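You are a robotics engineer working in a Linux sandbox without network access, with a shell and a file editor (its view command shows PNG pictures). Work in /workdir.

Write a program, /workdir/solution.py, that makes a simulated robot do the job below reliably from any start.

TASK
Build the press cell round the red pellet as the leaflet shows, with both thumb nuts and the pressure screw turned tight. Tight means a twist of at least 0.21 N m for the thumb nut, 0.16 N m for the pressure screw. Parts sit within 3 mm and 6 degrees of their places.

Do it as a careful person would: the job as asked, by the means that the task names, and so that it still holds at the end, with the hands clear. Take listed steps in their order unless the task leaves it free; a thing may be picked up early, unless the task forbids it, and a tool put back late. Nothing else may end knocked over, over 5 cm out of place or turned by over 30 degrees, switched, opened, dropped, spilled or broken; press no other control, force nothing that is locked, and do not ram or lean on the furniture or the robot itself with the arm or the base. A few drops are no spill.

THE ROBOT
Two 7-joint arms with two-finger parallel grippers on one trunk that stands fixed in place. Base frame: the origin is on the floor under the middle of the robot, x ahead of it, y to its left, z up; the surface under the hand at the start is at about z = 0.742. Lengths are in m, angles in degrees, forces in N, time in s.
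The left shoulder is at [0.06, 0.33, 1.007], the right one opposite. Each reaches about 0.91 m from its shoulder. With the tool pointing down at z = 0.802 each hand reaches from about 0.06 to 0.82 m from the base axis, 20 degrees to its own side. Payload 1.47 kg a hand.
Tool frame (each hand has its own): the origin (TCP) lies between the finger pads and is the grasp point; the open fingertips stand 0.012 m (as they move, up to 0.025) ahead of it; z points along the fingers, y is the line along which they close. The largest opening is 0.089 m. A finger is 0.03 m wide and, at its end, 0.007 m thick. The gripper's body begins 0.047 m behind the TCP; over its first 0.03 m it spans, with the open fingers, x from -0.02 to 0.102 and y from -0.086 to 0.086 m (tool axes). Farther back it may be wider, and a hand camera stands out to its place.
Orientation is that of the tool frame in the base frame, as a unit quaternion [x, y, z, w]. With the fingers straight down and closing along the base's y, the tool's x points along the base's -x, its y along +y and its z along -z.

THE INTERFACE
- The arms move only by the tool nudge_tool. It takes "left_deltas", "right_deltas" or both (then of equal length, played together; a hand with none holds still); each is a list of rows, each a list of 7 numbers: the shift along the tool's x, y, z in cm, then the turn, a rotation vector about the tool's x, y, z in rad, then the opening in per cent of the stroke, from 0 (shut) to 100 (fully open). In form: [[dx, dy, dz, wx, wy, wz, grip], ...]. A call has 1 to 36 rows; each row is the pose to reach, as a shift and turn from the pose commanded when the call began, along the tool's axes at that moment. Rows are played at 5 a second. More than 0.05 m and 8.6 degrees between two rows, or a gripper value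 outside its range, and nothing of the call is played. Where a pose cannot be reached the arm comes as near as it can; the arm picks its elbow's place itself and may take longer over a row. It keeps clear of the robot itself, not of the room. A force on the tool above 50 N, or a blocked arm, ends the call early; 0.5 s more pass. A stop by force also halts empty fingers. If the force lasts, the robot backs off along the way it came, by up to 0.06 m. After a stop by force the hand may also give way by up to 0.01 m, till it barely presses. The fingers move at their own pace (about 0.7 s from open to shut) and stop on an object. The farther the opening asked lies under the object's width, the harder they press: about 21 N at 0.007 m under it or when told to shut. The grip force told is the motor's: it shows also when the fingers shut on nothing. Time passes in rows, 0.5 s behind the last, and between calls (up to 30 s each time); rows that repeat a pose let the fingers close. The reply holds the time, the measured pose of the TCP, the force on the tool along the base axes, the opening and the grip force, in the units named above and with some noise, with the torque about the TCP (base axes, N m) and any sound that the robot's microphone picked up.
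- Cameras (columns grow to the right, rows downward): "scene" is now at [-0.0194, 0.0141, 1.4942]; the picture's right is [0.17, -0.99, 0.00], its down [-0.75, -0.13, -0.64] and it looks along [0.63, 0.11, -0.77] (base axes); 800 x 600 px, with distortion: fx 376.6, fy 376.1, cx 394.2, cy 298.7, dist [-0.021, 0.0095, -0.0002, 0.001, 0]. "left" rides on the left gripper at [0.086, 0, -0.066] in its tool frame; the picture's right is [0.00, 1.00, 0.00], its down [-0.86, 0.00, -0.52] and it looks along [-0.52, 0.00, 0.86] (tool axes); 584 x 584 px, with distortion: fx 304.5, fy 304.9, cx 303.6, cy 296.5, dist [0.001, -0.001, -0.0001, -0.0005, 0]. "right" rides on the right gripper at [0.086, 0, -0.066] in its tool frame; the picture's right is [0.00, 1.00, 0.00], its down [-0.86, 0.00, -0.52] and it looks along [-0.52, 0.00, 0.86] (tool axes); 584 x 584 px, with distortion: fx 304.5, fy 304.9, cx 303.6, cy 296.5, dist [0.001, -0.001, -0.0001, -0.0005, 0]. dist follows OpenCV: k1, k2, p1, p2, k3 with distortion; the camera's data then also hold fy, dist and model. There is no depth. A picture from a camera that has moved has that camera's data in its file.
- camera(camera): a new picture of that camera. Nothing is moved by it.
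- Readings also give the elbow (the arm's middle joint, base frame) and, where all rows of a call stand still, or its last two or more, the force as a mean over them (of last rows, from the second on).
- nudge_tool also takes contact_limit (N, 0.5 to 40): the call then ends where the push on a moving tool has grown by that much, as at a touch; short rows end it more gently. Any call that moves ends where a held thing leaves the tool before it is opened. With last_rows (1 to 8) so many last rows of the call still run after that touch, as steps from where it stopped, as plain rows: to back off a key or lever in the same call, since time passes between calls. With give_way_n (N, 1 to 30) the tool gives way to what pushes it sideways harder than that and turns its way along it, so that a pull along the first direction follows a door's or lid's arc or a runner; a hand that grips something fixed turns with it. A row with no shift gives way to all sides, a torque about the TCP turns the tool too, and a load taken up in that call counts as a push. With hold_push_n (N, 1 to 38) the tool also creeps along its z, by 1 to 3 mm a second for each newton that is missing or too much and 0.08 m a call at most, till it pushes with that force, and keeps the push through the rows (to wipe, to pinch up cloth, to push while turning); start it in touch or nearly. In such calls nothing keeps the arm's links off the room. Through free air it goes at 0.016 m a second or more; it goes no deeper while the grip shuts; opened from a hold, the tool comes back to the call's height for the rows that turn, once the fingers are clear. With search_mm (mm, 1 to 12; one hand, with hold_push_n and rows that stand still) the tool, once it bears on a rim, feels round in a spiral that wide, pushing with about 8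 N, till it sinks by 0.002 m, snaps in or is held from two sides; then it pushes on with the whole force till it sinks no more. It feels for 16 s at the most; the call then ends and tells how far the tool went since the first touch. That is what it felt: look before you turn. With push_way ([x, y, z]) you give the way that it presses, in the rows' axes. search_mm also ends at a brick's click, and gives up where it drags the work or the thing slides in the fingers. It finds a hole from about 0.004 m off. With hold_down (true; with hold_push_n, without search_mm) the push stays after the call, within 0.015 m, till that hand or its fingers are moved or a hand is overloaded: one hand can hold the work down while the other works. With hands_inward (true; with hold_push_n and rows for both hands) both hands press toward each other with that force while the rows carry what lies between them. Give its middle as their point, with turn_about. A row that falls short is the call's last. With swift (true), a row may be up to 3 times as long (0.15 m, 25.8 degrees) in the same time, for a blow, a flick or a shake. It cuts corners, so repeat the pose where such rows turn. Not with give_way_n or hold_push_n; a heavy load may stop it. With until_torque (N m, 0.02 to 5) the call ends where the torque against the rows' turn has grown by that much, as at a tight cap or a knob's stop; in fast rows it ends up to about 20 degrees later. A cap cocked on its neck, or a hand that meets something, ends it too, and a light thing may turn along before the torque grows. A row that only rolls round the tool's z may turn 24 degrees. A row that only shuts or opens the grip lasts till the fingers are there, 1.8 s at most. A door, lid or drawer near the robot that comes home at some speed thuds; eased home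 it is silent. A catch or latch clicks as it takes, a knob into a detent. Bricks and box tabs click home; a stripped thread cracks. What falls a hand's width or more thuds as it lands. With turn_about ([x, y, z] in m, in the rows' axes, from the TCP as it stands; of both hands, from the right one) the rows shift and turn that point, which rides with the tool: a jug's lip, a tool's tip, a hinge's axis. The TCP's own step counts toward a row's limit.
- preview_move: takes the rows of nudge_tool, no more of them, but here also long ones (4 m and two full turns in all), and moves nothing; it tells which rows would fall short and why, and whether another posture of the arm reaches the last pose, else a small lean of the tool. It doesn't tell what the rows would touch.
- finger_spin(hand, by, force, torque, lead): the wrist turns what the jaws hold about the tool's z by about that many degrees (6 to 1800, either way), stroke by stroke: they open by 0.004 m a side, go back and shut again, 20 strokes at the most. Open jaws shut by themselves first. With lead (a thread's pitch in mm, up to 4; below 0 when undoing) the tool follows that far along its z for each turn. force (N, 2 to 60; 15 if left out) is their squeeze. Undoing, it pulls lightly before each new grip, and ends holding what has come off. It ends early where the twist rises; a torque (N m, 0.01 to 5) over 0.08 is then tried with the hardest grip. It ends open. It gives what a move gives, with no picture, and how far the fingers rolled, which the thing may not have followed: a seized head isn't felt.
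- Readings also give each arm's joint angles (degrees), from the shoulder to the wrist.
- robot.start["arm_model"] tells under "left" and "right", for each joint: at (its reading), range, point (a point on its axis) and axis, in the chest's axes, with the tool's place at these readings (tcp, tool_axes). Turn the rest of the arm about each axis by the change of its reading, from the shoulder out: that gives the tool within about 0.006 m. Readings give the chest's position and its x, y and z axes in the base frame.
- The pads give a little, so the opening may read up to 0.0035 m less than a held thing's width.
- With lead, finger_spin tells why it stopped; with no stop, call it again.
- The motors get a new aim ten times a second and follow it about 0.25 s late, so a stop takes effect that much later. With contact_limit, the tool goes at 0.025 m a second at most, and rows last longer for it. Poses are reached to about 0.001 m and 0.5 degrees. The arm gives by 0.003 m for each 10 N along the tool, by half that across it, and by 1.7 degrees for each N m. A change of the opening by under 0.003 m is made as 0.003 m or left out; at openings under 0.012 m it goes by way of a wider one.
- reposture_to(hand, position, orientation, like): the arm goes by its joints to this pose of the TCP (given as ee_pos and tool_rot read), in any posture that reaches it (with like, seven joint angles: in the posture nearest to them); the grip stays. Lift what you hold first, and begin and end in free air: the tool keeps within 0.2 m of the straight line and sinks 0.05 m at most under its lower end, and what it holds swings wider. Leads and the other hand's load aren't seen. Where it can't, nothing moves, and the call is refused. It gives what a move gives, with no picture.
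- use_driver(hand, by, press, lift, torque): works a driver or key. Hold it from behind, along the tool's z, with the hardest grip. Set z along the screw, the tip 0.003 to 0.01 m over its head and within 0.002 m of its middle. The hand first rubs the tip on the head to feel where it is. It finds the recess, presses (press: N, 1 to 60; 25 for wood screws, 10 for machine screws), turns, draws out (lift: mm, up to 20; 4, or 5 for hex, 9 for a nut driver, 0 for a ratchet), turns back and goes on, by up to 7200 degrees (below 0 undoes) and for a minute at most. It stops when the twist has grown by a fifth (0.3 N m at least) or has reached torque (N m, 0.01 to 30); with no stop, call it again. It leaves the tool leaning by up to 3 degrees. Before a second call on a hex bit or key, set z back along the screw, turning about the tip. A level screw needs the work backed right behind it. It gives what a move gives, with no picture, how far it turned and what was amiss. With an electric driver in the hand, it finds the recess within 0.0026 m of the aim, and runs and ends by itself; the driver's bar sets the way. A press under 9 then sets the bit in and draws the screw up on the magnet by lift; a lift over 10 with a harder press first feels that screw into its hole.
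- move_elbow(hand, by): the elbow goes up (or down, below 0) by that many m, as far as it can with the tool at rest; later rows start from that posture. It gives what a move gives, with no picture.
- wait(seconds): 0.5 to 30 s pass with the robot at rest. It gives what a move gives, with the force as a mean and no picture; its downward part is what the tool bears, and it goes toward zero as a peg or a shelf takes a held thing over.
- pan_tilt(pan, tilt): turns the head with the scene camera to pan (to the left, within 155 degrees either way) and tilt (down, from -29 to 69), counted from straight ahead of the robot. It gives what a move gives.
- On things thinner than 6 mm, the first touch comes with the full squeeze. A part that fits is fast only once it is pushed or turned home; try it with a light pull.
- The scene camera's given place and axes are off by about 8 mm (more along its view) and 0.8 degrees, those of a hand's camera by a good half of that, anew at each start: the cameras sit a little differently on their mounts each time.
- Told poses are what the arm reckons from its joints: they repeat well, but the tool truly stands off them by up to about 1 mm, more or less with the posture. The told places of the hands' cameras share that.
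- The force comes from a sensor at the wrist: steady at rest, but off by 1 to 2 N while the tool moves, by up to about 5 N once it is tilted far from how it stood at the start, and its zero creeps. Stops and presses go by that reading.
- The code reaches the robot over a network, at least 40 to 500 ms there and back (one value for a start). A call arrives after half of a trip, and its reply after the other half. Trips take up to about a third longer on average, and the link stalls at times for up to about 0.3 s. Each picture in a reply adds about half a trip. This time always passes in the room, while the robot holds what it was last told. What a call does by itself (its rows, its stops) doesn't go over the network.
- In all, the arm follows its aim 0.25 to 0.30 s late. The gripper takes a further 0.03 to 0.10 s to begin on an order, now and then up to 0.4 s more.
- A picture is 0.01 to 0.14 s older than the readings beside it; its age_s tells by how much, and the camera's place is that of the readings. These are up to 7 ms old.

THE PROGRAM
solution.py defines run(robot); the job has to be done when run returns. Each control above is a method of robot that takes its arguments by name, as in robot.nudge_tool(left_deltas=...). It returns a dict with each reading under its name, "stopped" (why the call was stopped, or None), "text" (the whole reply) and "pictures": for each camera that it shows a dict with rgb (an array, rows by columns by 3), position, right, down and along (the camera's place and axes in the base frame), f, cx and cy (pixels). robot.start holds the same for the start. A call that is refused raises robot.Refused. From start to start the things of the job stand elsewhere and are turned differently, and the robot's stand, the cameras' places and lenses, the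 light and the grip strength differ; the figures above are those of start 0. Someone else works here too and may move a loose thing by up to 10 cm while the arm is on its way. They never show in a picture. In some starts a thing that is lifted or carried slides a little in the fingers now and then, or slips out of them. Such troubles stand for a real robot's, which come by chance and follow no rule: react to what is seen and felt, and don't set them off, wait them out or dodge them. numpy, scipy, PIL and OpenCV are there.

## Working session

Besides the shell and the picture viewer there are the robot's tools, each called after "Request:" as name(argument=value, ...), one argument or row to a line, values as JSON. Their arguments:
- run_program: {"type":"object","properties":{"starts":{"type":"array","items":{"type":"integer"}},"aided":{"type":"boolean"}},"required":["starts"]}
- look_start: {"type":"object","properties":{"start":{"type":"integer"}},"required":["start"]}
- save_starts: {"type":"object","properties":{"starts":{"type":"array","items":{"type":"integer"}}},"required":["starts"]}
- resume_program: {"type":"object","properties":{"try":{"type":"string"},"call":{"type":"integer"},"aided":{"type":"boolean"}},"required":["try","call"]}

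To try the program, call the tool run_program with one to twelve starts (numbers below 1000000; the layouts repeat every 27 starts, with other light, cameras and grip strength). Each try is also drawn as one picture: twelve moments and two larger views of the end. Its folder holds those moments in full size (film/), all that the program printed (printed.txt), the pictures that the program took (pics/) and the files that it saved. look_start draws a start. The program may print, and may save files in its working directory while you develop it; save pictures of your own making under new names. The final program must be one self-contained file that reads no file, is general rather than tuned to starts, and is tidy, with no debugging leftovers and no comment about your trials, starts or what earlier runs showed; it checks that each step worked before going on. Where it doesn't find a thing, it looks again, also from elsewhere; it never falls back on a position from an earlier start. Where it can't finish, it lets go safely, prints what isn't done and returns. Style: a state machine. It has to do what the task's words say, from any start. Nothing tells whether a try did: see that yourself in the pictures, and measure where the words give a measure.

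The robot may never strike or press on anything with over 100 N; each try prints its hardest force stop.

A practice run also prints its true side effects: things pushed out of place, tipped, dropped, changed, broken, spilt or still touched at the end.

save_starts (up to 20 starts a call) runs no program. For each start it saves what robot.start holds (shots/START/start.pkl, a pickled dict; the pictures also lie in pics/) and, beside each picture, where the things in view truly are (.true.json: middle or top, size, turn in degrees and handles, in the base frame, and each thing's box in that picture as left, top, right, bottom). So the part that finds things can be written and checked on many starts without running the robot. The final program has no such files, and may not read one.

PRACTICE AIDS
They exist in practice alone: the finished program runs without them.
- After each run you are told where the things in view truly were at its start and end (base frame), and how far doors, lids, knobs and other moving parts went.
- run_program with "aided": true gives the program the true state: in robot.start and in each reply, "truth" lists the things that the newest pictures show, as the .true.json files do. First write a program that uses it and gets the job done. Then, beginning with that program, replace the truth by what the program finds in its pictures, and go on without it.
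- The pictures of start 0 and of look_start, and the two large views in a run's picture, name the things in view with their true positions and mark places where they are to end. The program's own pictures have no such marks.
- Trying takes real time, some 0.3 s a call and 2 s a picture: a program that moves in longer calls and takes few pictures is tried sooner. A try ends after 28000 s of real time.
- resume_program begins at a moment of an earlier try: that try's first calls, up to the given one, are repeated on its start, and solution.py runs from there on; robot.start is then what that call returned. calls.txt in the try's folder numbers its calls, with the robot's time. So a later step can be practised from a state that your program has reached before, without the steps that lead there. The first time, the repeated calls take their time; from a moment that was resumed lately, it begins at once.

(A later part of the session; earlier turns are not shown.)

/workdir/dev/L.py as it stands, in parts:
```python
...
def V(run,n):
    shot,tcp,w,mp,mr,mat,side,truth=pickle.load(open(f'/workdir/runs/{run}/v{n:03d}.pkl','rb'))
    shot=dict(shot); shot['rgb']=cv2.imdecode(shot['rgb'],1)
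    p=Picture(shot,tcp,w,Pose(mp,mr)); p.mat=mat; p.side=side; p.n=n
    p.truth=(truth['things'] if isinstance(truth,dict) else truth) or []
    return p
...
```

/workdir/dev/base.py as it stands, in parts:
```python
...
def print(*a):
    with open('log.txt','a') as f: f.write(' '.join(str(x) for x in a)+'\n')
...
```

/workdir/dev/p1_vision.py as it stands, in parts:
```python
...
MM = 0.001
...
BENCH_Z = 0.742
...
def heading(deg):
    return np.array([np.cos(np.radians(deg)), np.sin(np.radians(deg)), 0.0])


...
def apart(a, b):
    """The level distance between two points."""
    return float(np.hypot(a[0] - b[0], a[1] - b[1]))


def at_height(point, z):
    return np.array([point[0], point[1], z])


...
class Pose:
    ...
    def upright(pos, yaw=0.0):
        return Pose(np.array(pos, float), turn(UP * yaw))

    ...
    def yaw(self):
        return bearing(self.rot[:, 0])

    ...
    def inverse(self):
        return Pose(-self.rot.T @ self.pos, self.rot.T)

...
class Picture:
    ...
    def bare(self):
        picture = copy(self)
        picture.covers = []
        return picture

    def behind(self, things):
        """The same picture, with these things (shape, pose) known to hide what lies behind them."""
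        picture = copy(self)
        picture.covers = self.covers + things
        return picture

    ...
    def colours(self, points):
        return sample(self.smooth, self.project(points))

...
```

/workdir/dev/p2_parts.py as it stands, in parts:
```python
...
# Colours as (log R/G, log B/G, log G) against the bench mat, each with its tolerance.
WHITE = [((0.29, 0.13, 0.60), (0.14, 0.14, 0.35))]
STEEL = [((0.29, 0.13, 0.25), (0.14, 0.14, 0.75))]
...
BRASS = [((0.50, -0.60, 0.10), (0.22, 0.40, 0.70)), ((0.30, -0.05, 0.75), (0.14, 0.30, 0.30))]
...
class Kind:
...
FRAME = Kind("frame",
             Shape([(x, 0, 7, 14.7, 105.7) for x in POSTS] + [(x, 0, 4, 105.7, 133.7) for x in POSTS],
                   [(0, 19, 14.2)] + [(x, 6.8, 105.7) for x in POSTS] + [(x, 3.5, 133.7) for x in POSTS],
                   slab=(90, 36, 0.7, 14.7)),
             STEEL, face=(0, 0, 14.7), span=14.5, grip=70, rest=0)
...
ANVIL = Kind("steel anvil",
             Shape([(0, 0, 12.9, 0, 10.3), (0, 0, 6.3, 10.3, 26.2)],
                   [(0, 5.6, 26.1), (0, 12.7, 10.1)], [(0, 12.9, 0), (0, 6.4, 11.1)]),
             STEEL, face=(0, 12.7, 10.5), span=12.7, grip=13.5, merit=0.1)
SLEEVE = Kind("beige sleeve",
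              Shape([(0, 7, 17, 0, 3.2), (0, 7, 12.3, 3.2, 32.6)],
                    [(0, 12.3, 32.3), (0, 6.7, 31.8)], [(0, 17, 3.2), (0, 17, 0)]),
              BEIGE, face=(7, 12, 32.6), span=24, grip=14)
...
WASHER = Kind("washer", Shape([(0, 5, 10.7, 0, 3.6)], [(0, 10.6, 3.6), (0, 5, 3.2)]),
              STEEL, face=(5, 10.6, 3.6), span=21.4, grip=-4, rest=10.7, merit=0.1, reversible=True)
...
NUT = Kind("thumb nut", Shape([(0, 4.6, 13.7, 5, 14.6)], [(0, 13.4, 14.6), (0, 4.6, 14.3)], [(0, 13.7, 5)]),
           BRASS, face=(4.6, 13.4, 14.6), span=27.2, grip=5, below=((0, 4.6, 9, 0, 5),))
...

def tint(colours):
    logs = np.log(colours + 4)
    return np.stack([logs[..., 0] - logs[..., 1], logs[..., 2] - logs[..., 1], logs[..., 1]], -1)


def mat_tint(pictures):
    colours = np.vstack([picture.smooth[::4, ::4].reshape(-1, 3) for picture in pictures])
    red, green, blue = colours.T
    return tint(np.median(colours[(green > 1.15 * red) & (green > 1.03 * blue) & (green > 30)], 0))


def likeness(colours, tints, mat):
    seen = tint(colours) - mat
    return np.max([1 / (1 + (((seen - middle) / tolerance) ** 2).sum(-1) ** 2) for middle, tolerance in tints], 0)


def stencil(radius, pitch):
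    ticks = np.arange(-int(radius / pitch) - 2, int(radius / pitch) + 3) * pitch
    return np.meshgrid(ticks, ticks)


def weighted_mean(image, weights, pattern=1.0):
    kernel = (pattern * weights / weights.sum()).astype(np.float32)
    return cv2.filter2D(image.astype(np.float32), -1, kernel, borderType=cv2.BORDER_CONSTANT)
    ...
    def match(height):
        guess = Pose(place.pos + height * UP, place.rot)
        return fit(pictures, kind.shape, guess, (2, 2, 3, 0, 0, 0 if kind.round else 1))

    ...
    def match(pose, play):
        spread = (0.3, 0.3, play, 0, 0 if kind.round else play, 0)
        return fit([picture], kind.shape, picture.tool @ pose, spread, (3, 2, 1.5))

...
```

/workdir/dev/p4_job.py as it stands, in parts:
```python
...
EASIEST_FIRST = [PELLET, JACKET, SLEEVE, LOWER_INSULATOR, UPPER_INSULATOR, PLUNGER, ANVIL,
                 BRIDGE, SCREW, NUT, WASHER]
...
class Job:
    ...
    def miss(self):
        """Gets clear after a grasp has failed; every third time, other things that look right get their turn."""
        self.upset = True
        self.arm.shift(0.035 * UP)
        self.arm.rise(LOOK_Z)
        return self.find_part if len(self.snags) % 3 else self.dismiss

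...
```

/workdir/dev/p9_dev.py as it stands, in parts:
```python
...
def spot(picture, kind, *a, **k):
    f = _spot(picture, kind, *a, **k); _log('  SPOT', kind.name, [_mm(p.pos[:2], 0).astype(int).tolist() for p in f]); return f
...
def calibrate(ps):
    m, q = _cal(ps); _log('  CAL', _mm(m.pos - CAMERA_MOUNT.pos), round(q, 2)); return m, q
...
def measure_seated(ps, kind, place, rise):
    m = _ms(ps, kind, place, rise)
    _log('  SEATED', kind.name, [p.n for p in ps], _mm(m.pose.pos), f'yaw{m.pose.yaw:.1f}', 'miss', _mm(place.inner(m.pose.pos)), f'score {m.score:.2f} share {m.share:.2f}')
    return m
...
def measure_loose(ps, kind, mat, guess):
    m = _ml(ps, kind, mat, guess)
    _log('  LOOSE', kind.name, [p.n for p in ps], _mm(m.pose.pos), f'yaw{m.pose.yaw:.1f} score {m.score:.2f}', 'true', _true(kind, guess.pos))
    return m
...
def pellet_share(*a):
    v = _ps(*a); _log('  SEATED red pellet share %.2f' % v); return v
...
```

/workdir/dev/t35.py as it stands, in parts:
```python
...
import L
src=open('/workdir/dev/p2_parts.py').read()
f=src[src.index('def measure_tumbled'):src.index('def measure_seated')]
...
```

View /tmp/m.png

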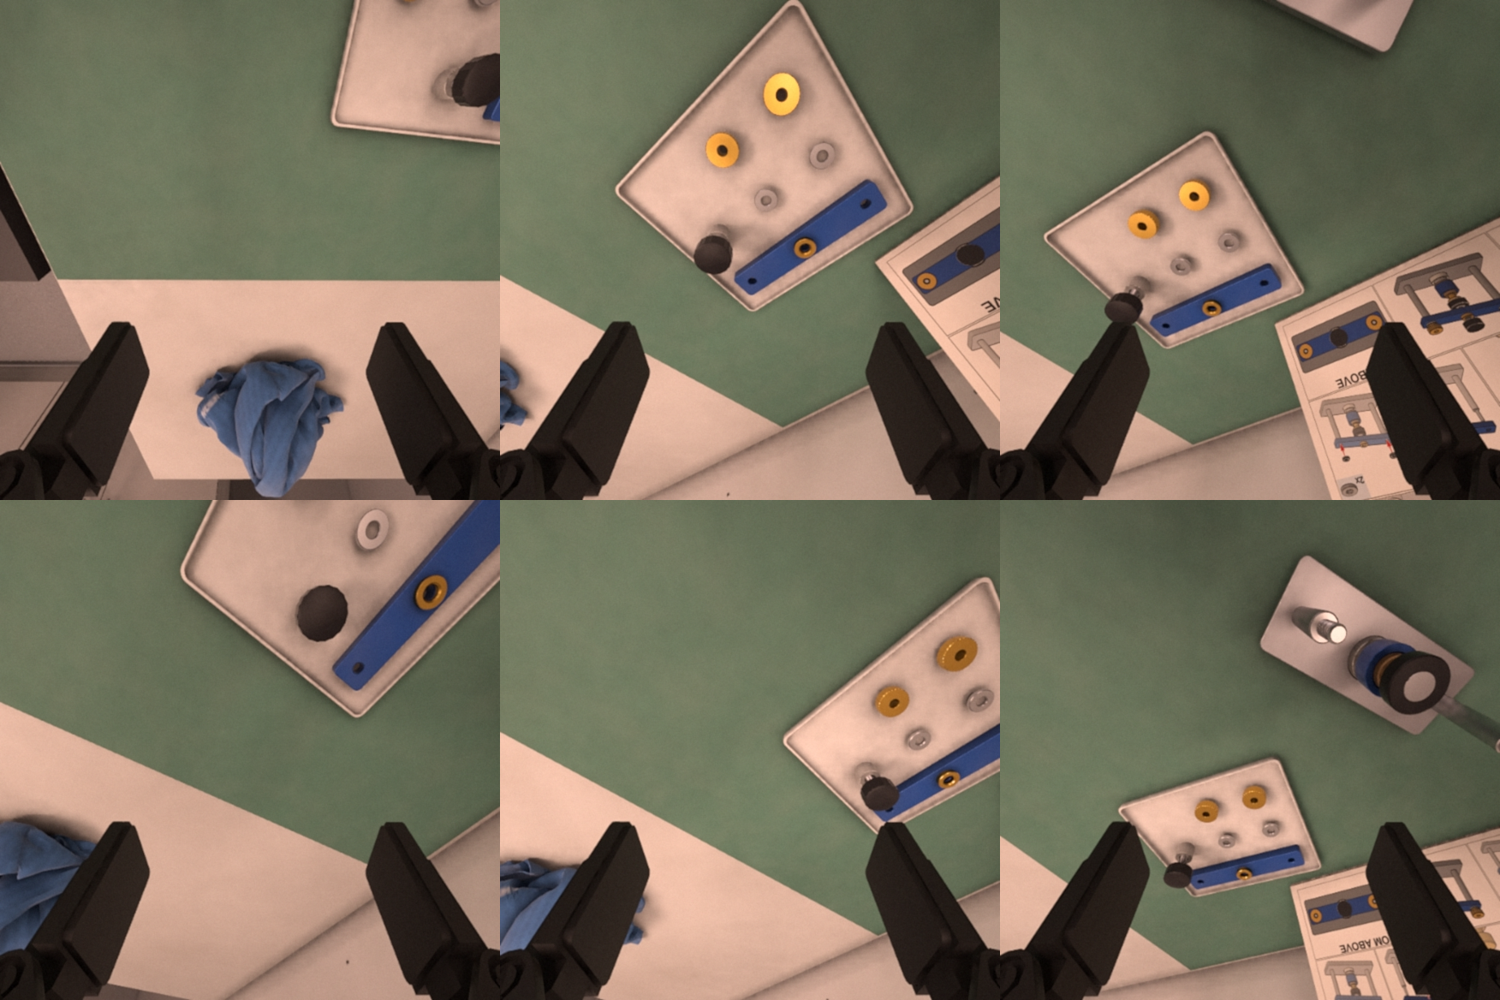

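```bash
cd /workdir && cat > dev/t40.py <<'E'
from L import *
from PIL import Image
def load(f): return cv2.GaussianBlur(np.array(Image.open(f).convert('RGB')).astype(np.float32),(0,0),0.7)
def old(ims):
    c=np.vstack([i[::4,::4].reshape(-1,3) for i in ims]); r,g,b=c.T
    m=(g>1.15*r)&(g>1.03*b)&(g>30)
    return (tint(np.median(c[m],0)) if m.any() else np.full(3,np.nan)), m.mean()
def new(ims):
    t=tint(np.vstack([i[::4,::4].reshape(-1,3) for i in ims]))
    green=-t[:,0]-t[:,1]/2
    green=np.where(t[:,2]>np.percentile(t[:,2],20),green,-9)
    m=green>np.percentile(green,90)-0.12
    return np.median(t[m],0), m.mean()
rows=[];seen=set()
for d in sorted(glob.glob('/workdir/runs/0[234]*_start*')):
    s=int(d.split('start')[1])
    for side in ('left','right'):
        if (s,side) in seen: continue
        fs=sorted(glob.glob(f'{d}/pics/*_{side}.png'),key=lambda f:int(os.path.basename(f).split('_')[0]))[1:4]
        if len(fs)<3 or int(os.path.basename(fs[2]).split('_')[0])>25: continue
        seen.add((s,side)); ims=[load(f) for f in fs]; o,so=old(ims); n,sn=new(ims)
        rows.append((s,side,o,so,n,sn))
print(len(rows))
rows.sort(key=lambda r:-r[4][0])
for r in rows[:8]+rows[-3:]: print(r[0],r[1],r[2],round(r[3],2),r[4],round(r[5],2))
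N=np.array([r[4] for r in rows]);O=np.array([r[2] for r in rows])
print('mean',N.mean(0),'sd',N.std(0),'min',N.min(0),'max',N.max(0))
good=np.array([r[3]>0.2 for r in rows]); D=(N-O)[good]
np.set_printoptions(precision=3); print('diff',D.mean(0),D.std(0),np.abs(D).max(0), 'share',min(r[5] for r in rows),max(r[5] for r in rows))
E
python3 dev/t40.py
```

```text
230
208 right [nan nan nan] 0.0 [-0.07 -0.23  4.8 ] 0.45
131 left [-0.15 -0.25  4.91] 0.18 [-0.13 -0.24  4.95] 0.53
14 right [-0.15 -0.27  4.48] 0.32 [-0.14 -0.27  4.49] 0.43
100 right [-0.15 -0.25  4.75] 0.41 [-0.15 -0.25  4.75] 0.45
131 right [-0.16 -0.22  5.04] 0.41 [-0.16 -0.22  5.04] 0.45
36 right [-0.16 -0.27  4.59] 0.43 [-0.16 -0.27  4.59] 0.45
123 right [-0.16 -0.21  4.8 ] 0.4 [-0.17 -0.21  4.81] 0.38
66 right [-0.17 -0.25  4.74] 0.46 [-0.17 -0.25  4.74] 0.47
69 right [-0.31 -0.14  4.87] 0.41 [-0.31 -0.14  4.87] 0.41
43 left [-0.31 -0.12  5.16] 0.53 [-0.31 -0.12  5.17] 0.55
107 left [-0.31 -0.12  4.8 ] 0.5 [-0.31 -0.13  4.81] 0.53
mean [-0.24 -0.19  4.88] sd [0.04 0.03 0.12] min [-0.31 -0.28  4.49] max [-0.07 -0.11  5.17]
diff [ 0.001 -0.     0.005] [0.002 0.001 0.005] [0.01  0.004 0.026] share 0.3804184650028148 0.6092762869831738
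```

Request:
save_starts(
  starts=[1000,1001,1002,1003,1004,1005,1006,1007,1008,1009,1010,1011,1012,1013,1014,1015,1016,1017,1018,1019],
)

```text
shots/1000: start.pkl, pics/000_scene.true.json, pics/000_right.true.json, pics/000_left.true.json
shots/1001: start.pkl, pics/000_scene.true.json, pics/000_right.true.json, pics/000_left.true.json
shots/1002: start.pkl, pics/000_scene.true.json, pics/000_right.true.json, pics/000_left.true.json
shots/1003: start.pkl, pics/000_scene.true.json, pics/000_right.true.json, pics/000_left.true.json
shots/1004: start.pkl, pics/000_scene.true.json, pics/000_right.true.json, pics/000_left.true.json
shots/1005: start.pkl, pics/000_scene.true.json, pics/000_right.true.json, pics/000_left.true.json
shots/1006: start.pkl, pics/000_scene.true.json, pics/000_right.true.json, pics/000_left.true.json
shots/1007: start.pkl, pics/000_scene.true.json, pics/000_right.true.json, pics/000_left.true.json
shots/1008: start.pkl, pics/000_scene.true.json, pics/000_right.true.json, pics/000_left.true.json
shots/1009: start.pkl, pics/000_scene.true.json, pics/000_right.true.json, pics/000_left.true.json
shots/1010: start.pkl, pics/000_scene.true.json, pics/000_right.true.json, pics/000_left.true.json
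shots/1011: start.pkl, pics/000_scene.true.json, pics/000_right.true.json, pics/000_left.true.json
shots/1012: start.pkl, pics/000_scene.true.json, pics/000_right.true.json, pics/000_left.true.json
shots/1013: start.pkl, pics/000_scene.true.json, pics/000_right.true.json, pics/000_left.true.json
shots/1014: start.pkl, pics/000_scene.true.json, pics/000_right.true.json, pics/000_left.true.json
shots/1015: start.pkl, pics/000_scene.true.json, pics/000_right.true.json, pics/000_left.true.json
shots/1016: start.pkl, pics/000_scene.true.json, pics/000_right.true.json, pics/000_left.true.json
shots/1017: start.pkl, pics/000_scene.true.json, pics/000_right.true.json, pics/000_left.true.json
shots/1018: start.pkl, pics/000_scene.true.json, pics/000_right.true.json, pics/000_left.true.json
shots/1019: start.pkl, pics/000_scene.true.json, pics/000_right.true.json, pics/000_left.true.json
```

```bash
cd /workdir && cp -r dev dev_bak7 2>/dev/null; python3 - <<'E'
p='dev/p2_parts.py'; s=open(p).read()
a=s.index('def mat_tint'); b=s.index('def likeness')
s=s[:a]+'''def mat_tint(pictures):
    """That of the greenest wide patch, whatever the camera's colour cast."""
    tints = tint(np.vstack([picture.smooth[::4, ::4].reshape(-1, 3) for picture in pictures]))
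    tints = tints[tints[:, 2] >= np.percentile(tints[:, 2], 20)]
    green = -tints[:, 0] - tints[:, 1] / 2
    return np.median(tints[green > np.percentile(green, 88) - 0.12], 0)


'''+s[b:]
open(p,'w').write(s)
E
cat > dev/t41.py <<'E'
from L import *
from PIL import Image
rows=[];seen=set()
class P: pass
def stats(f):
    rgb=np.array(Image.open(f).convert('RGB')).astype(np.float32); p=P(); p.smooth=cv2.GaussianBlur(rgb,(0,0),0.7)
    grain=float(np.median(np.linalg.norm(p.smooth[:,1:]-p.smooth[:,:-1],axis=2)))
    g=cv2.GaussianBlur(rgb.mean(2),(0,0),0.5); g2=cv2.GaussianBlur(rgb.mean(2),(0,0),2.0)
    a=np.hypot(*np.gradient(g)); b=np.hypot(*np.gradient(g2)); m=b>np.percentile(b,99.3)
    sharp=np.percentile(a[m],80)/np.percentile(b[m],80)
    return [*mat_tint([p]),grain,sharp,(rgb.max(2)>253).mean()]
for d in sorted(glob.glob('/workdir/runs/0[234]*_start*')):
    s=int(d.split('start')[1])
    for side in ('left','right'):
        if (s,side) in seen: continue
        fs=sorted(glob.glob(f'{d}/pics/*_{side}.png'),key=lambda f:int(os.path.basename(f).split('_')[0]))[1:4]
        if len(fs)<3 or int(os.path.basename(fs[2]).split('_')[0])>25: continue
        seen.add((s,side)); rows.append((s,side,stats(fs[0])))
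A=np.array([r[2] for r in rows]); np.set_printoptions(precision=3)
print('R/G B/G G grain sharp sat'); print('mean',A.mean(0)); print('sd',A.std(0)); print(np.percentile(A,[0,2,50,98,100],axis=0))
for k in range(6): o=np.argsort(A[:,k]); print(k,[rows[i][:2] for i in o[:2]],[rows[i][:2] for i in o[-2:]])
E
cd dev && python3 t41.py; grep -c . ../runs/041_start120/log.txt; grep -v "^    " ../runs/041_start120/log.txt | sed -n '1,40p' | cut -c1-170
```

```text
R/G B/G G grain sharp sat
mean [-0.238 -0.19   4.874  1.044  2.224  0.005]
sd [0.035 0.033 0.128 0.348 0.233 0.016]
[[-0.315 -0.277  4.412  0.543  1.733  0.   ]
 [-0.298 -0.257  4.604  0.589  1.791  0.   ]
 [-0.241 -0.19   4.877  0.978  2.237  0.   ]
 [-0.16  -0.123  5.115  1.732  2.652  0.055]
 [-0.068 -0.114  5.173  1.859  2.769  0.118]]
0 [(107, 'left'), (43, 'left')] [(131, 'left'), (208, 'right')]
1 [(31, 'right'), (14, 'right')] [(43, 'left'), (23, 'right')]
2 [(14, 'right'), (76, 'right')] [(23, 'right'), (77, 'right')]
3 [(126, 'right'), (50, 'right')] [(127, 'left'), (19, 'left')]
4 [(44, 'right'), (111, 'right')] [(203, 'left'), (18, 'left')]
5 [(4, 'left'), (4, 'right')] [(77, 'right'), (23, 'right')]
956
PREPARE white insulator c0 t0
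  CAL [-0.4 -3.6 -0.2] 0.96
  CAL [-1.1 -2.1 13.9] 0.89
FIND_FRAME white insulator c17 t26
  SPOT frame [[619, 15]]
  FIT frame [8, 9] [619.2  14.8 740.8] yaw1.1 tilt0.0 d [-0.1  0.3 -1.2] [ 0.  0. -0.] score 0.68 share 1.00
DRAW_FRAME white insulator c24 t38
  FIT frame [10] [619.3  15.  741.1] yaw1.2 tilt0.0 d [ 0.2  0.1 -0.9] [0. 0. 0.] score 0.68 share 1.00
FIND_FRAME white insulator c36 t65
  SPOT frame [[499, 8]]
  FIT frame [12, 13] [498.5   7.8 741.1] yaw3.6 tilt0.0 d [-0.5  0.2 -0.9] [ 0.   0.  -0.2] score 0.71 share 1.00
FIND_PART white insulator c43 t75
  SPOT red pellet [[644, 265]]
  SPOT blue jacket [[706, 326]]
  SPOT beige sleeve [[581, 203]]
  SPOT white insulator [[582, 265]]
  SPOT black insulator [[582, 327]]
  SPOT brass plunger [[705, 202]]
  SPOT steel anvil [[640, 263], [644, 326]]
EXAMINE white insulator c45 t79
  LOOSE white insulator [15, 16] [582.2 265.6 745.7] yaw0.0 score 0.90 true None
GRASP white insulator c50 t88
  ROOM white insulator 12.9 slide 0.0
LIFT white insulator c57 t101
  HOLD white insulator 17 was [-0.1 -0.  30. ] moved [0.1 0.  0.5] lean -0.2->-0.2 score 0.73 true
  held [-0.1 -0.  30. ] [ 0.  -0.2  0. ]
CARRY white insulator c59 t103
  HOLD white insulator 18 was [-0.   0.  30.5] moved [ 0. -0. -0.] lean -0.2->-0.2 score 0.64 true
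  FIT frame [18] [499.1   7.5 741.4] yaw3.5 tilt0.0 d [ 0.5 -0.4 -0.6] [ 0.   0.  -0.1] score 0.69 share 1.00
  HOLD white insulator 20 was [-0.   0.  30.5] moved [ 0. -0. -0.] lean -0.2->-0.2 score 0.70 true
  FIT frame [19, 20] [498.9   7.6 741.1] yaw3.6 tilt0.0 d [-0.2  0.1 -0.9] [0.  0.  0.1] score 0.66 share 0.89
SEAT white insulator c66 t114
  TRY white insulator off [ 0.  -0.2] [-0.1 -0.5] yaw 0.1 tilt 0.2 touch True h 11.7 stop 11.8
CENTRE white insulator c68 t119
RELEASE white insulator c70 t121
INSPECT white insulator c72 t124
  FIT frame [21, 22] [498.8   7.9 740.7] yaw3.5 tilt0.0 d [-0.1  0.3 -1.3] [ 0.   0.  -0.1] score 0.66 share 0.82
  SEATED white insulator [21, 22] [498.7   7.2 752.8] yaw3.5 miss [-0.2 -0.7  0.1] score 0.92 share 0.78
FIND_PART steel anvil c76 t130
  SPOT red pellet [[644, 265]]
```

```bash
cd /workdir && nproc && cat > dev/t42.py <<'E'
from L import *
from multiprocessing import Pool
cv2.setNumThreads(1)
KINDS={k.name:k for k in [FRAME]+EASIEST_FIRST}
PERT={'base':(None,None,None),'dark':(None,None,4.3),'bright':(None,None,5.35),'orange':(-0.05,-0.33,None),'blue':(-0.40,-0.05,None),'green':(-0.38,-0.33,None),'pink':(-0.08,-0.05,None),'br-orange':(-0.1,-0.28,5.2)}
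def job(a):
    run,pn=a; L=open(f'/workdir/runs/{run}/log.txt').read().split('\n')
    def pert(p):
        m=p.mat; t=[m[i] if v is None else v for i,v in enumerate(PERT[pn])]
        g=np.exp([t[0]-m[0]+t[2]-m[2],t[2]-m[2],t[1]-m[1]+t[2]-m[2]])
        p.rgb=np.round(p.rgb*g).clip(0,255).astype(np.float32); p.smooth=cv2.GaussianBlur(p.rgb,(0,0),0.7)
        p.grain=max(0.8,float(np.median(np.linalg.norm(p.smooth[:,1:]-p.smooth[:,:-1],axis=2)))); return p
    G=lambda n: pert(V(run,n))
    mats={};out=[]
    for side,ns in (('left',(1,2,3)),('right',(4,5,6))):
        ps=[G(n) for n in ns]; mats[side]=mat_tint(ps); m,q=calibrate(ps)
        ref=V(run,next(n for n in range(7,200) if V(run,n).side==side)); ref=ref.tool.inverse()@ref.camera
        out.append(('cal',q,1000*np.linalg.norm(m.pos-ref.pos)))
    state=None;last=None;first=None
    for l in L:
        if l[:1].isupper(): state=l.split()[0]
        m=re.match(r'    pic (\d+)',l)
        if m:
            last=int(m[1])
            if state=='FIND_PART': look=last
        m=re.match(r'  SPOT frame \[\[(-?\d+), (-?\d+)',l)
        if m:
            p=G(last); f=spot(p,FRAME,mats[p.side],at_height(p.tool.pos,BENCH_Z),0.2)
            out.append(('spot frame',float(bool(f) and apart(f[0].pos,np.array([int(m[1]),int(m[2])])*MM)<0.005),0))
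        m=re.match(r'  LOOSE (.*) \[(\d+), (\d+)\] \[(.*)\] yaw(\S+) score (\S+)',l)
        if m and float(m[6])>0.3:
            k=KINDS[m[1]]; pos=np.array(m[4].split(),float)*MM; p=G(look)
            f=spot(p,k,mats[p.side],at_height(p.tool.pos,BENCH_Z+k.rest),0.17)
            out.append(('spot '+k.name,float(any(apart(x.pos,pos)<0.006 for x in f)),0))
            ps=[G(int(m[2])),G(int(m[3]))]; r=measure_loose(ps,k,mats[ps[0].side],Pose.upright(pos+[.001,-.001,0],float(m[5])))
            out.append(('loose '+k.name,r.score,1000*np.linalg.norm(r.pose.pos-pos)))
        m=re.match(r'  SEATED (.*) \[(\d+), (\d+)\] \[(.*?)\] yaw(\S+) miss.*score (\S+)',l)
        if m and float(m[6])>0.3:
            k=KINDS[m[1]]; pos=np.array(m[4].split(),float)*MM; ps=[G(int(m[2])),G(int(m[3]))]
            if k is SLEEVE: sl=pos
            r=measure_seated(ps,k,Pose.upright(pos,float(m[5])),0.01); out.append(('seat '+k.name,r.score,1000*np.linalg.norm(r.pose.pos-pos)))
        m=re.match(r'  SEATED red pellet share (\S+)',l)
        if m and float(m[1])>0.25:
            ps=[G(n).behind([(SLEEVE.shape,Pose.upright(sl))]) for n in (last-1,last)]
            out.append(('seat pellet',pellet_share(ps,mats[ps[0].side],Pose.upright(at_height(sl,BENCH_Z+0.048))),0))
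    return pn,out
if __name__=='__main__':
    runs=[f'041_start{s}' for s in range(120,132)]
    R={}
    with Pool(os.cpu_count()) as P:
        for pn,out in P.imap_unordered(job,[(r,pn) for r in runs for pn in PERT]):
            for n,a,b in out: R.setdefault(n,{}).setdefault(pn,[]).append((a,b))
    print(' '*22,*[f'{p:>10}' for p in PERT])
    for n in sorted(R):
        f=(lambda v:f'{int(v[:,0].sum())}/{len(v)}') if n.startswith('spot') else (lambda v:f'{v[:,0].min():.2f} {v[:,1].max():.1f}')
        print(f'{n:22}',*[f'{f(np.array(R[n][p])):>10}' for p in PERT])
E
cd dev && export OMP_NUM_THREADS=1 OPENBLAS_NUM_THREADS=1 && time python3 t42.py
```

```text
2multiprocessing.pool.RemoteTraceback: 
"""
Traceback (most recent call last):
  File "/workdir/dev/t42.py", line 16, in job
    ps=[G(n) for n in ns]; mats[side]=mat_tint(ps); m,q=calibrate(ps)
        ~^^^
  File "/workdir/dev/t42.py", line 13, in <lambda>
    G=lambda n: pert(V(run,n))
                ~~~~^^^^^^^^^^
  File "/workdir/dev/t42.py", line 9, in pert
    m=p.mat; t=[m[i] if v is None else v for i,v in enumerate(PERT[pn])]
                ~^^^
TypeError: 'NoneType' object is not subscriptable
"""

The above exception was the direct cause of the following exception:

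Traceback (most recent call last):
  File "/workdir/dev/t42.py", line 51, in <module>
    for pn,out in P.imap_unordered(job,[(r,pn) for r in runs for pn in PERT]):
                  ~~~~~~~~~~~~~~~~^^^^^^^^^^^^^^^^^^^^^^^^^^^^^^^^^^^^^^^^^^^
TypeError: 'NoneType' object is not subscriptable

real	0m0.387s
user	0m0.324s
sys	0m0.080s
```

```bash
cd /workdir/dev && python3 - <<'E'
s=open('t42.py').read()
s=s.replace("    def pert(p):\n        m=p.mat;","    M0={'left':mat_tint([V(run,n) for n in (1,2,3)]),'right':mat_tint([V(run,n) for n in (4,5,6)])}\n    def pert(p):\n        m=M0[p.side];")
open('t42.py','w').write(s)
E
export OMP_NUM_THREADS=1 OPENBLAS_NUM_THREADS=1 && time python3 t42.py
```

```text
                             base       dark     bright     orange       blue      green       pink  br-orange
cal                      0.89 0.0   0.89 0.0   0.88 0.3   0.88 0.0   0.89 0.0   0.89 0.0   0.89 0.0   0.89 0.2
loose beige sleeve       0.76 0.1   0.75 0.1   0.75 0.1   0.77 0.1   0.74 0.1   0.75 0.1   0.76 0.1   0.75 0.1
loose black insulator    0.84 0.1   0.84 0.1   0.84 0.1   0.84 0.1   0.84 0.1   0.84 0.1   0.84 0.1   0.84 0.1
loose blue bridge        0.90 0.1   0.90 0.1   0.91 0.1   0.89 0.1   0.89 0.4   0.89 0.1   0.90 0.1   0.90 0.1
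loose blue jacket        0.79 0.1   0.79 0.1   0.79 0.1   0.78 0.1   0.79 0.1   0.78 0.1   0.79 0.1   0.79 0.1
loose brass plunger      0.63 1.1   0.63 1.1   0.64 1.1   0.62 1.2   0.64 1.0   0.62 1.1   0.64 1.1   0.63 1.2
loose pressure screw     0.66 0.1   0.65 0.1   0.64 0.1   0.66 0.1   0.65 0.1   0.66 0.1   0.65 0.1   0.65 0.1
loose red pellet         0.79 0.1   0.79 0.1   0.79 0.1   0.77 0.1   0.80 0.1   0.79 0.1   0.79 0.1   0.78 0.1
loose steel anvil        0.32 0.1   0.31 0.1   0.34 0.2   0.32 0.1   0.32 0.1   0.32 0.1   0.33 0.1   0.33 0.1
loose thumb nut          0.72 0.1   0.71 0.1   0.67 0.3   0.70 0.1   0.73 0.1   0.72 0.1   0.73 0.1   0.68 0.2
loose washer             0.32 2.0   0.29 2.0   0.29 1.9   0.27 4.2   0.28 4.1   0.27 1.9   0.28 1.9   0.34 3.7
loose white insulator    0.84 0.1   0.83 0.1   0.71 0.2   0.83 0.1   0.83 0.1   0.84 0.1   0.82 0.1   0.82 0.1
seat beige sleeve        0.69 0.1   0.69 0.1   0.70 0.1   0.67 0.1   0.70 0.1   0.68 0.1   0.69 0.1   0.68 0.1
seat black insulator     0.80 0.1   0.79 0.1   0.80 0.1   0.80 0.1   0.80 0.1   0.80 0.1   0.80 0.1   0.80 0.1
seat blue bridge         0.69 0.1   0.69 0.1   0.69 0.3   0.70 0.1   0.68 0.2   0.69 0.1   0.69 0.1   0.69 0.1
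seat blue jacket         0.72 0.1   0.72 0.1   0.72 0.1   0.72 0.2   0.71 0.1   0.71 0.1   0.72 0.1   0.72 0.1
seat brass plunger       0.55 0.1   0.55 0.1   0.55 0.2   0.54 0.3   0.55 0.2   0.54 0.2   0.55 0.2   0.54 0.3
seat pellet              0.78 0.0   0.76 0.0   0.79 0.0   0.78 0.0   0.78 0.0   0.78 0.0   0.78 0.0   0.78 0.0
seat pressure screw      0.62 0.1   0.60 0.1   0.62 0.1   0.61 0.1   0.62 0.1   0.62 0.2   0.62 0.1   0.62 0.1
seat steel anvil         0.48 0.2   0.47 0.2   0.47 0.2   0.48 0.2   0.48 0.2   0.48 0.2   0.48 0.2   0.48 0.1
seat thumb nut           0.56 0.1   0.55 0.1   0.57 0.3   0.56 0.1   0.56 0.1   0.55 0.1   0.56 0.1   0.56 0.3
seat washer              0.49 0.2   0.48 0.2   0.51 0.5   0.49 0.2   0.48 0.2   0.49 0.2   0.49 0.2   0.51 0.4
seat white insulator     0.74 0.2   0.74 0.2   0.56 0.3   0.73 0.2   0.71 0.2   0.74 0.2   0.70 0.2   0.73 0.2
spot beige sleeve           12/12      12/12      11/12      12/12      12/12      12/12      12/12      12/12
spot black insulator        13/13      13/13      13/13      13/13      13/13      13/13      13/13      13/13
spot blue bridge            12/12      12/12      12/12      12/12      12/12      12/12      12/12      12/12
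spot blue jacket            12/12      12/12      12/12      12/12      12/12      12/12      12/12      12/12
spot brass plunger          13/13      13/13      13/13      13/13      13/13      13/13      13/13      13/13
spot frame                  23/23      23/23      21/23      22/23      23/23      23/23      22/23      16/23
spot pressure screw         12/12      12/12      12/12      12/12      12/12      12/12      12/12      12/12
spot red pellet             15/15      15/15      15/15      15/15      15/15      15/15      15/15      15/15
spot steel anvil            14/14      14/14      14/14      14/14      14/14      14/14      14/14      14/14
spot thumb nut              25/25      25/25      22/25      24/25      25/25      25/25      24/25      15/25
spot washer                 27/27      27/27      27/27      27/27      27/27      27/27      27/27      24/27
spot white insulator        12/12      12/12       0/12       9/12      12/12      12/12      10/12       0/12
real	7m43.556s
user	14m18.676s
sys	0m47.635s
```

```bash
cd /workdir && python3 - <<'E'
p='dev/p2_parts.py'; s=open(p).read()
s=s.replace('''def tint(colours):
    logs = np.log(colours + 4)
    return np.stack([logs[..., 0] - logs[..., 1], logs[..., 2] - logs[..., 1], logs[..., 1]], -1)
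''','''def tint(colours):
    return np.log(colours + 4) @ LOGS_TO_TINT
''')
s=s.replace('''WHITE = [(''','''LOGS_TO_TINT = np.array([(1, 0, 0), (-1, -1, 1), (0, 1, 0)], np.float32)
WHITE = [(''',1)
a=s.index('def likeness'); b=s.index('def stencil')
s=s[:a]+'''def likeness(colours, tints, mat):
    """From 0 to 1; an overexposed channel counts as being as bright as the tint needs."""
    logs, full, alike = np.log(colours + 4), colours > 245, []
    for middle, tolerance in tints:
        excess = logs - (mat + middle) @ np.linalg.inv(LOGS_TO_TINT)
        level = excess.max(-1, keepdims=True)
        excess = np.where(full, np.where(full.all(-1, keepdims=True), level.clip(0), level), excess)
        alike.append(1 / (1 + ((excess @ LOGS_TO_TINT / tolerance) ** 2).sum(-1) ** 2))
    return np.max(alike, 0)


'''+s[b:]
open(p,'w').write(s)
s=open('dev/t42.py').read()
s=s.replace("mats[side]=mat_tint(ps); m,q=calibrate(ps)","mats[side]=mat_tint(ps); continue")
s=s.replace("            ps=[G(int(m[2])),G(int(m[3]))]; r=measure_loose","            out.append(('spot1 '+k.name,float(any(apart(x.pos,pos)<0.006 for x in f[:2 if k in (NUT,WASHER,ANVIL) else 1])),len(f))); continue\n            ps=[G(int(m[2])),G(int(m[3]))]; r=measure_loose")
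s=s.replace("        m=re.match(r'  SEATED (.*)","        continue\n        m=re.match(r'  SEATED (.*)")
s=s.replace("f'{int(v[:,0].sum())}/{len(v)}'","f'{int(v[:,0].sum())}/{len(v)} {int(v[:,1].sum()) or str()}'")
open('dev/t43.py','w').write(s)
E
cd dev; export OMP_NUM_THREADS=1 OPENBLAS_NUM_THREADS=1 && time python3 t43.py
```

```text
                             base       dark     bright     orange       blue      green       pink  br-orange
spot beige sleeve          12/12      12/12      12/12      12/12      12/12      12/12      12/12      12/12 
spot black insulator       13/13      13/13      13/13      13/13      13/13      13/13      13/13      13/13 
spot blue bridge           12/12      12/12      12/12      12/12      12/12      12/12      12/12      12/12 
spot blue jacket           12/12      12/12      12/12      12/12      12/12      12/12      12/12      12/12 
spot brass plunger         13/13      13/13      13/13      13/13      13/13      13/13      13/13      13/13 
spot frame                 23/23      23/23      23/23      23/23      23/23      23/23      23/23      23/23 
spot pressure screw        12/12      12/12      12/12      12/12      12/12      12/12      12/12      12/12 
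spot red pellet            15/15      15/15      15/15      15/15      15/15      15/15      15/15      15/15 
spot steel anvil           14/14      14/14      14/14      14/14      14/14      14/14      14/14      14/14 
spot thumb nut             25/25      25/25      25/25      25/25      25/25      25/25      25/25      25/25 
spot washer                27/27      27/27      27/27      27/27      27/27      27/27      27/27      27/27 
spot white insulator       12/12      12/12      11/12      12/12      12/12      12/12      12/12      12/12 
spot1 beige sleeve       12/12 12   12/12 12   12/12 12   12/12 12   12/12 12   12/12 12   12/12 12   12/12 12
spot1 black insulator    13/13 13   13/13 13   13/13 13   13/13 13   13/13 13   13/13 13   13/13 13   13/13 13
spot1 blue bridge        12/12 12   12/12 12   12/12 12   12/12 12   12/12 12   12/12 12   12/12 12   12/12 12
spot1 blue jacket        12/12 12   12/12 12   12/12 12   12/12 12   12/12 12   12/12 12   12/12 12   12/12 12
spot1 brass plunger      13/13 14   13/13 14   13/13 14   13/13 14   13/13 14   13/13 14   13/13 14   13/13 14
spot1 pressure screw     12/12 12   12/12 12   12/12 12   12/12 12   12/12 12   12/12 12   12/12 12   12/12 12
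spot1 red pellet         15/15 15   15/15 15   15/15 15   15/15 15   15/15 15   15/15 15   15/15 15   15/15 15
spot1 steel anvil        14/14 31   14/14 30   14/14 31   14/14 31   14/14 31   14/14 31   14/14 31   14/14 32
spot1 thumb nut          25/25 38   25/25 38   25/25 38   25/25 38   25/25 38   25/25 38   25/25 38   25/25 38
spot1 washer             27/27 58   27/27 55   27/27 59   27/27 59   27/27 58   27/27 59   27/27 59   27/27 57
spot1 white insulator    12/12 12   12/12 12   11/12 11   12/12 12   12/12 12   12/12 12   12/12 12   12/12 12
real	2m54.959s
user	5m42.656s
sys	0m2.739s
```

```bash
cd /workdir && cat > dev/t44.py <<'E'
from L import *
import L as LL
from multiprocessing import Pool
cv2.setNumThreads(1)
KINDS={k.name:k for k in [FRAME]+EASIEST_FIRST}
new=likeness
def old(colours,tints,mat):
    seen=tint(colours)-mat
    return np.max([1/(1+(((seen-m)/t)**2).sum(-1)**2) for m,t in tints],0)
def job(run):
    out=[];n=0
    try: lines=open(f'/workdir/runs/{run}/log.txt').read().split('\n')
    except OSError: return 0,[]
    pics={};state=None
    for l in lines:
        if l[:1].isupper(): state=l.split()[0]
        m=re.match(r'    pic (\d+)',l)
        if m: last=int(m[1])
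        m=re.match(r'  SPOT (.*?) \[',l)
        if m and state in('FIND_PART','FIND_FRAME') and m[1] in KINDS: pics.setdefault(last,[]).append(KINDS[m[1]])
    for k,kinds in pics.items():
        try: p=V(run,k)
        except Exception: continue
        if (p.smooth>245).any(2).mean()<0.0005: continue
        res=[]
        for f in (old,new):
            LL.likeness=f; q=p.bare(); r=[]
            for kind in kinds:
                ps=spot(q,kind,p.mat,at_height(p.tool.pos,BENCH_Z+kind.rest),0.17)[:2 if kind in(NUT,WASHER) else 1]
                q.covers+=[(kind.shape,x) for x in ps]; r.append(sorted(np.round(x.pos[:2]*1000).astype(int).tolist() for x in ps))
            res.append(r)
        for kind,a,b in zip(kinds,*res):
            n+=1
            if len(a)!=len(b) or any(min(np.abs(np.subtract(x,y)).max() for y in b)>3 for x in a): out.append((run,k,kind.name,a,b))
    return n,out
if __name__=='__main__':
    runs=[os.path.basename(d) for pat in ('041_*','029_*','0*_start23','0*_start77','0*_start43') for d in sorted(glob.glob('/workdir/runs/'+pat))]
    tot=0
    with Pool(2) as P:
        for n,out in P.imap(job,runs):
            tot+=n
            for o in out: print(*o)
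    print(tot,'spots compared in',len(runs),'runs')
E
cd dev; export OMP_NUM_THREADS=1 OPENBLAS_NUM_THREADS=1 && time python3 t44.py
```

```text
041_start121 41 brass plunger [] [[692, 333]]
041_start121 77 thumb nut [[586, -70]] []
041_start123 41 brass plunger [] [[708, 344]]
041_start131 90 thumb nut [] [[635, -219], [635, -157]]
041_start131 99 thumb nut [] [[635, -219], [635, -157]]
029_start106 81 thumb nut [[593, -124]] [[593, -124], [594, -62]]
029_start106 90 thumb nut [[594, -62]] [[592, -124], [594, -62]]
029_start106 99 thumb nut [[594, -62]] [[592, -125], [594, -62]]
029_start111 97 thumb nut [[586, -59]] [[585, -121], [586, -59]]
798 spots compared in 27 runs
real	2m4.322s
user	3m45.130s
sys	0m5.252s
```

```bash
cd /workdir/dev && cat > t45.py <<'E'
from L import *
def old(colours,tints,mat):
    seen=tint(colours)-mat
    return np.max([1/(1+(((seen-m)/t)**2).sum(-1)**2) for m,t in tints],0)
for run,k,xy in (('041_start121',77,(586,-70)),('041_start131',90,(635,-219)),('029_start106',90,(592,-124))):
    p=V(run,k); pts=np.array([np.array([xy[0]*MM,xy[1]*MM,BENCH_Z+0.0183])+0.009*heading(a) for a in range(0,360,90)])
    c=p.colours(pts); print(run,p.mat,np.round(c).tolist(),old(c,BRASS,p.mat),likeness(c,BRASS,p.mat))
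E
python3 t45.py
```

```text
041_start121 [-0.2  -0.21  5.  ] [[249.0, 244.0, 214.0], [248.0, 243.0, 223.0], [249.0, 244.0, 229.0], [249.0, 244.0, 226.0]] [0.44 0.37 0.35 0.37] [0.26 0.13 0.1  0.12]
041_start131 [-0.16 -0.22  5.04] [[254.0, 254.0, 225.0], [255.0, 255.0, 236.0], [255.0, 255.0, 228.0], [255.0, 255.0, 220.0]] [0.23 0.21 0.23 0.25] [0.99 1.   1.   0.98]
029_start106 [-0.18 -0.23  5.04] [[253.0, 254.0, 134.0], [253.0, 253.0, 158.0], [255.0, 255.0, 167.0], [254.0, 254.0, 150.0]] [0.12 0.23 0.28 0.2 ] [0.63 0.49 0.6  0.47]
```

```bash
cd /workdir && python3 - <<'E'
p='dev/p2_parts.py'; s=open(p).read()
a=s.index('def likeness'); b=s.index('def stencil')
s=s[:a]+'''def likeness(colours, tints, mat):
    """From 0 to 1; an overexposed channel may be as bright as the tint needs."""
    logs, full, misses = np.log(colours + 4), colours > 240, []
    for middle, tolerance in tints:
        seen = logs - (mat + middle) @ np.linalg.inv(LOGS_TO_TINT)
        level = seen.max(-1, keepdims=True)
        raised = np.where(full, np.where(full.all(-1, keepdims=True), level.clip(0), level), seen)
        misses += [((excess @ LOGS_TO_TINT / tolerance) ** 2).sum(-1) for excess in (seen, raised)]
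    return 1 / (1 + np.min(misses, 0) ** 2)


'''+s[b:]
open(p,'w').write(s)
E
cd dev; export OMP_NUM_THREADS=1 OPENBLAS_NUM_THREADS=1 && time python3 t44.py && python3 t43.py | grep -v "^spot1"
```

```text
041_start121 41 brass plunger [] [[692, 333]]
041_start123 41 brass plunger [] [[708, 344]]
041_start131 90 thumb nut [] [[635, -219], [635, -157]]
041_start131 99 thumb nut [] [[635, -219], [635, -157]]
029_start106 81 thumb nut [[593, -124]] [[593, -124], [594, -62]]
029_start106 90 thumb nut [[594, -62]] [[592, -124], [594, -62]]
029_start106 99 thumb nut [[594, -62]] [[592, -125], [594, -62]]
029_start111 97 thumb nut [[586, -59]] [[585, -121], [586, -59]]
798 spots compared in 27 runs
                             base       dark     bright     orange       blue      green       pink  br-orange
spot beige sleeve          12/12      12/12      12/12      12/12      12/12      12/12      12/12      12/12 
spot black insulator       13/13      13/13      13/13      13/13      13/13      13/13      13/13      13/13 
spot blue bridge           12/12      12/12      12/12      12/12      12/12      12/12      12/12      12/12 
spot blue jacket           12/12      12/12      12/12      12/12      12/12      12/12      12/12      12/12 
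spot brass plunger         13/13      13/13      13/13      13/13      13/13      13/13      13/13      13/13 
spot frame                 23/23      23/23      23/23      23/23      23/23      23/23      23/23      23/23 
spot pressure screw        12/12      12/12      12/12      12/12      12/12      12/12      12/12      12/12 
spot red pellet            15/15      15/15      15/15      15/15      15/15      15/15      15/15      15/15 
spot steel anvil           14/14      14/14      14/14      14/14      14/14      14/14      14/14      14/14 
spot thumb nut             25/25      25/25      25/25      25/25      25/25      25/25      25/25      25/25 
spot washer                27/27      27/27      27/27      27/27      27/27      27/27      27/27      27/27 
spot white insulator       12/12      12/12      11/12      12/12      12/12      12/12      12/12      12/12 
real	2m13.196s
user	3m58.881s
sys	0m6.555s
```

```bash
cd /workdir && cat runs/0[234]*/log.txt 2>/dev/null | grep "  CAL" | sort -u | python3 -c "
import sys,re,numpy as np
A=np.array([[float(x) for x in re.findall(r'-?[\d.]+',l)] for l in sys.stdin]); print(len(A),A.mean(0).round(2),A.std(0).round(2),A.min(0),A.max(0))"; python3 -c "
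import json;d=json.load(open('shots/1000/pics/000_left.true.json'));print(d.keys() if isinstance(d,dict) else type(d))"
```

```text
210 [ 0.61 -0.16  1.31  0.93] [3.91 2.75 4.95 0.05] [-14.3   -6.9  -10.4    0.49] [ 9.    6.8  14.4   0.98]
dict_keys(['time_s', 'things'])
```

Request:
save_starts(
  starts=[1020,1021,1022,1023,1024,1025,1026,1027,1028,1029,1030,1031,1032,1033,1034,1035,1036,1037,1038,1039],
)

```text
shots/1020: start.pkl, pics/000_scene.true.json, pics/000_right.true.json, pics/000_left.true.json
shots/1021: start.pkl, pics/000_scene.true.json, pics/000_right.true.json, pics/000_left.true.json
shots/1022: start.pkl, pics/000_scene.true.json, pics/000_right.true.json, pics/000_left.true.json
shots/1023: start.pkl, pics/000_scene.true.json, pics/000_right.true.json, pics/000_left.true.json
shots/1024: start.pkl, pics/000_scene.true.json, pics/000_right.true.json, pics/000_left.true.json
shots/1025: start.pkl, pics/000_scene.true.json, pics/000_right.true.json, pics/000_left.true.json
shots/1026: start.pkl, pics/000_scene.true.json, pics/000_right.true.json, pics/000_left.true.json
shots/1027: start.pkl, pics/000_scene.true.json, pics/000_right.true.json, pics/000_left.true.json
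shots/1028: start.pkl, pics/000_scene.true.json, pics/000_right.true.json, pics/000_left.true.json
shots/1029: start.pkl, pics/000_scene.true.json, pics/000_right.true.json, pics/000_left.true.json
shots/1030: start.pkl, pics/000_scene.true.json, pics/000_right.true.json, pics/000_left.true.json
shots/1031: start.pkl, pics/000_scene.true.json, pics/000_right.true.json, pics/000_left.true.json
shots/1032: start.pkl, pics/000_scene.true.json, pics/000_right.true.json, pics/000_left.true.json
shots/1033: start.pkl, pics/000_scene.true.json, pics/000_right.true.json, pics/000_left.true.json
shots/1034: start.pkl, pics/000_scene.true.json, pics/000_right.true.json, pics/000_left.true.json
shots/1035: start.pkl, pics/000_scene.true.json, pics/000_right.true.json, pics/000_left.true.json
shots/1036: start.pkl, pics/000_scene.true.json, pics/000_right.true.json, pics/000_left.true.json
shots/1037: start.pkl, pics/000_scene.true.json, pics/000_right.true.json, pics/000_left.true.json
shots/1038: start.pkl, pics/000_scene.true.json, pics/000_right.true.json, pics/000_left.true.json
shots/1039: start.pkl, pics/000_scene.true.json, pics/000_right.true.json, pics/000_left.true.json
```

Request:
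save_starts(
  starts=[1040,1041,1042,1043,1044,1045,1046,1047,1048,1049,1050,1051,1052,1053,1054,1055,1056,1057,1058,1059],
)

```text
shots/1040: start.pkl, pics/000_scene.true.json, pics/000_right.true.json, pics/000_left.true.json
shots/1041: start.pkl, pics/000_scene.true.json, pics/000_right.true.json, pics/000_left.true.json
shots/1042: start.pkl, pics/000_scene.true.json, pics/000_right.true.json, pics/000_left.true.json
shots/1043: start.pkl, pics/000_scene.true.json, pics/000_right.true.json, pics/000_left.true.json
shots/1044: start.pkl, pics/000_scene.true.json, pics/000_right.true.json, pics/000_left.true.json
shots/1045: start.pkl, pics/000_scene.true.json, pics/000_right.true.json, pics/000_left.true.json
shots/1046: start.pkl, pics/000_scene.true.json, pics/000_right.true.json, pics/000_left.true.json
shots/1047: start.pkl, pics/000_scene.true.json, pics/000_right.true.json, pics/000_left.true.json
shots/1048: start.pkl, pics/000_scene.true.json, pics/000_right.true.json, pics/000_left.true.json
shots/1049: start.pkl, pics/000_scene.true.json, pics/000_right.true.json, pics/000_left.true.json
shots/1050: start.pkl, pics/000_scene.true.json, pics/000_right.true.json, pics/000_left.true.json
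shots/1051: start.pkl, pics/000_scene.true.json, pics/000_right.true.json, pics/000_left.true.json
shots/1052: start.pkl, pics/000_scene.true.json, pics/000_right.true.json, pics/000_left.true.json
shots/1053: start.pkl, pics/000_scene.true.json, pics/000_right.true.json, pics/000_left.true.json
shots/1054: start.pkl, pics/000_scene.true.json, pics/000_right.true.json, pics/000_left.true.json
shots/1055: start.pkl, pics/000_scene.true.json, pics/000_right.true.json, pics/000_left.true.json
shots/1056: start.pkl, pics/000_scene.true.json, pics/000_right.true.json, pics/000_left.true.json
shots/1057: start.pkl, pics/000_scene.true.json, pics/000_right.true.json, pics/000_left.true.json
shots/1058: start.pkl, pics/000_scene.true.json, pics/000_right.true.json, pics/000_left.true.json
shots/1059: start.pkl, pics/000_scene.true.json, pics/000_right.true.json, pics/000_left.true.json
```

Request:
save_starts(
  starts=[1060,1061,1062,1063,1064,1065,1066,1067,1068,1069,1070,1071,1072,1073,1074,1075,1076,1077,1078,1079],
)

```text
shots/1060: start.pkl, pics/000_scene.true.json, pics/000_right.true.json, pics/000_left.true.json
shots/1061: start.pkl, pics/000_scene.true.json, pics/000_right.true.json, pics/000_left.true.json
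shots/1062: start.pkl, pics/000_scene.true.json, pics/000_right.true.json, pics/000_left.true.json
shots/1063: start.pkl, pics/000_scene.true.json, pics/000_right.true.json, pics/000_left.true.json
shots/1064: start.pkl, pics/000_scene.true.json, pics/000_right.true.json, pics/000_left.true.json
shots/1065: start.pkl, pics/000_scene.true.json, pics/000_right.true.json, pics/000_left.true.json
shots/1066: start.pkl, pics/000_scene.true.json, pics/000_right.true.json, pics/000_left.true.json
shots/1067: start.pkl, pics/000_scene.true.json, pics/000_right.true.json, pics/000_left.true.json
shots/1068: start.pkl, pics/000_scene.true.json, pics/000_right.true.json, pics/000_left.true.json
shots/1069: start.pkl, pics/000_scene.true.json, pics/000_right.true.json, pics/000_left.true.json
shots/1070: start.pkl, pics/000_scene.true.json, pics/000_right.true.json, pics/000_left.true.json
shots/1071: start.pkl, pics/000_scene.true.json, pics/000_right.true.json, pics/000_left.true.json
shots/1072: start.pkl, pics/000_scene.true.json, pics/000_right.true.json, pics/000_left.true.json
shots/1073: start.pkl, pics/000_scene.true.json, pics/000_right.true.json, pics/000_left.true.json
shots/1074: start.pkl, pics/000_scene.true.json, pics/000_right.true.json, pics/000_left.true.json
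shots/1075: start.pkl, pics/000_scene.true.json, pics/000_right.true.json, pics/000_left.true.json
shots/1076: start.pkl, pics/000_scene.true.json, pics/000_right.true.json, pics/000_left.true.json
shots/1077: start.pkl, pics/000_scene.true.json, pics/000_right.true.json, pics/000_left.true.json
shots/1078: start.pkl, pics/000_scene.true.json, pics/000_right.true.json, pics/000_left.true.json
shots/1079: start.pkl, pics/000_scene.true.json, pics/000_right.true.json, pics/000_left.true.json
```

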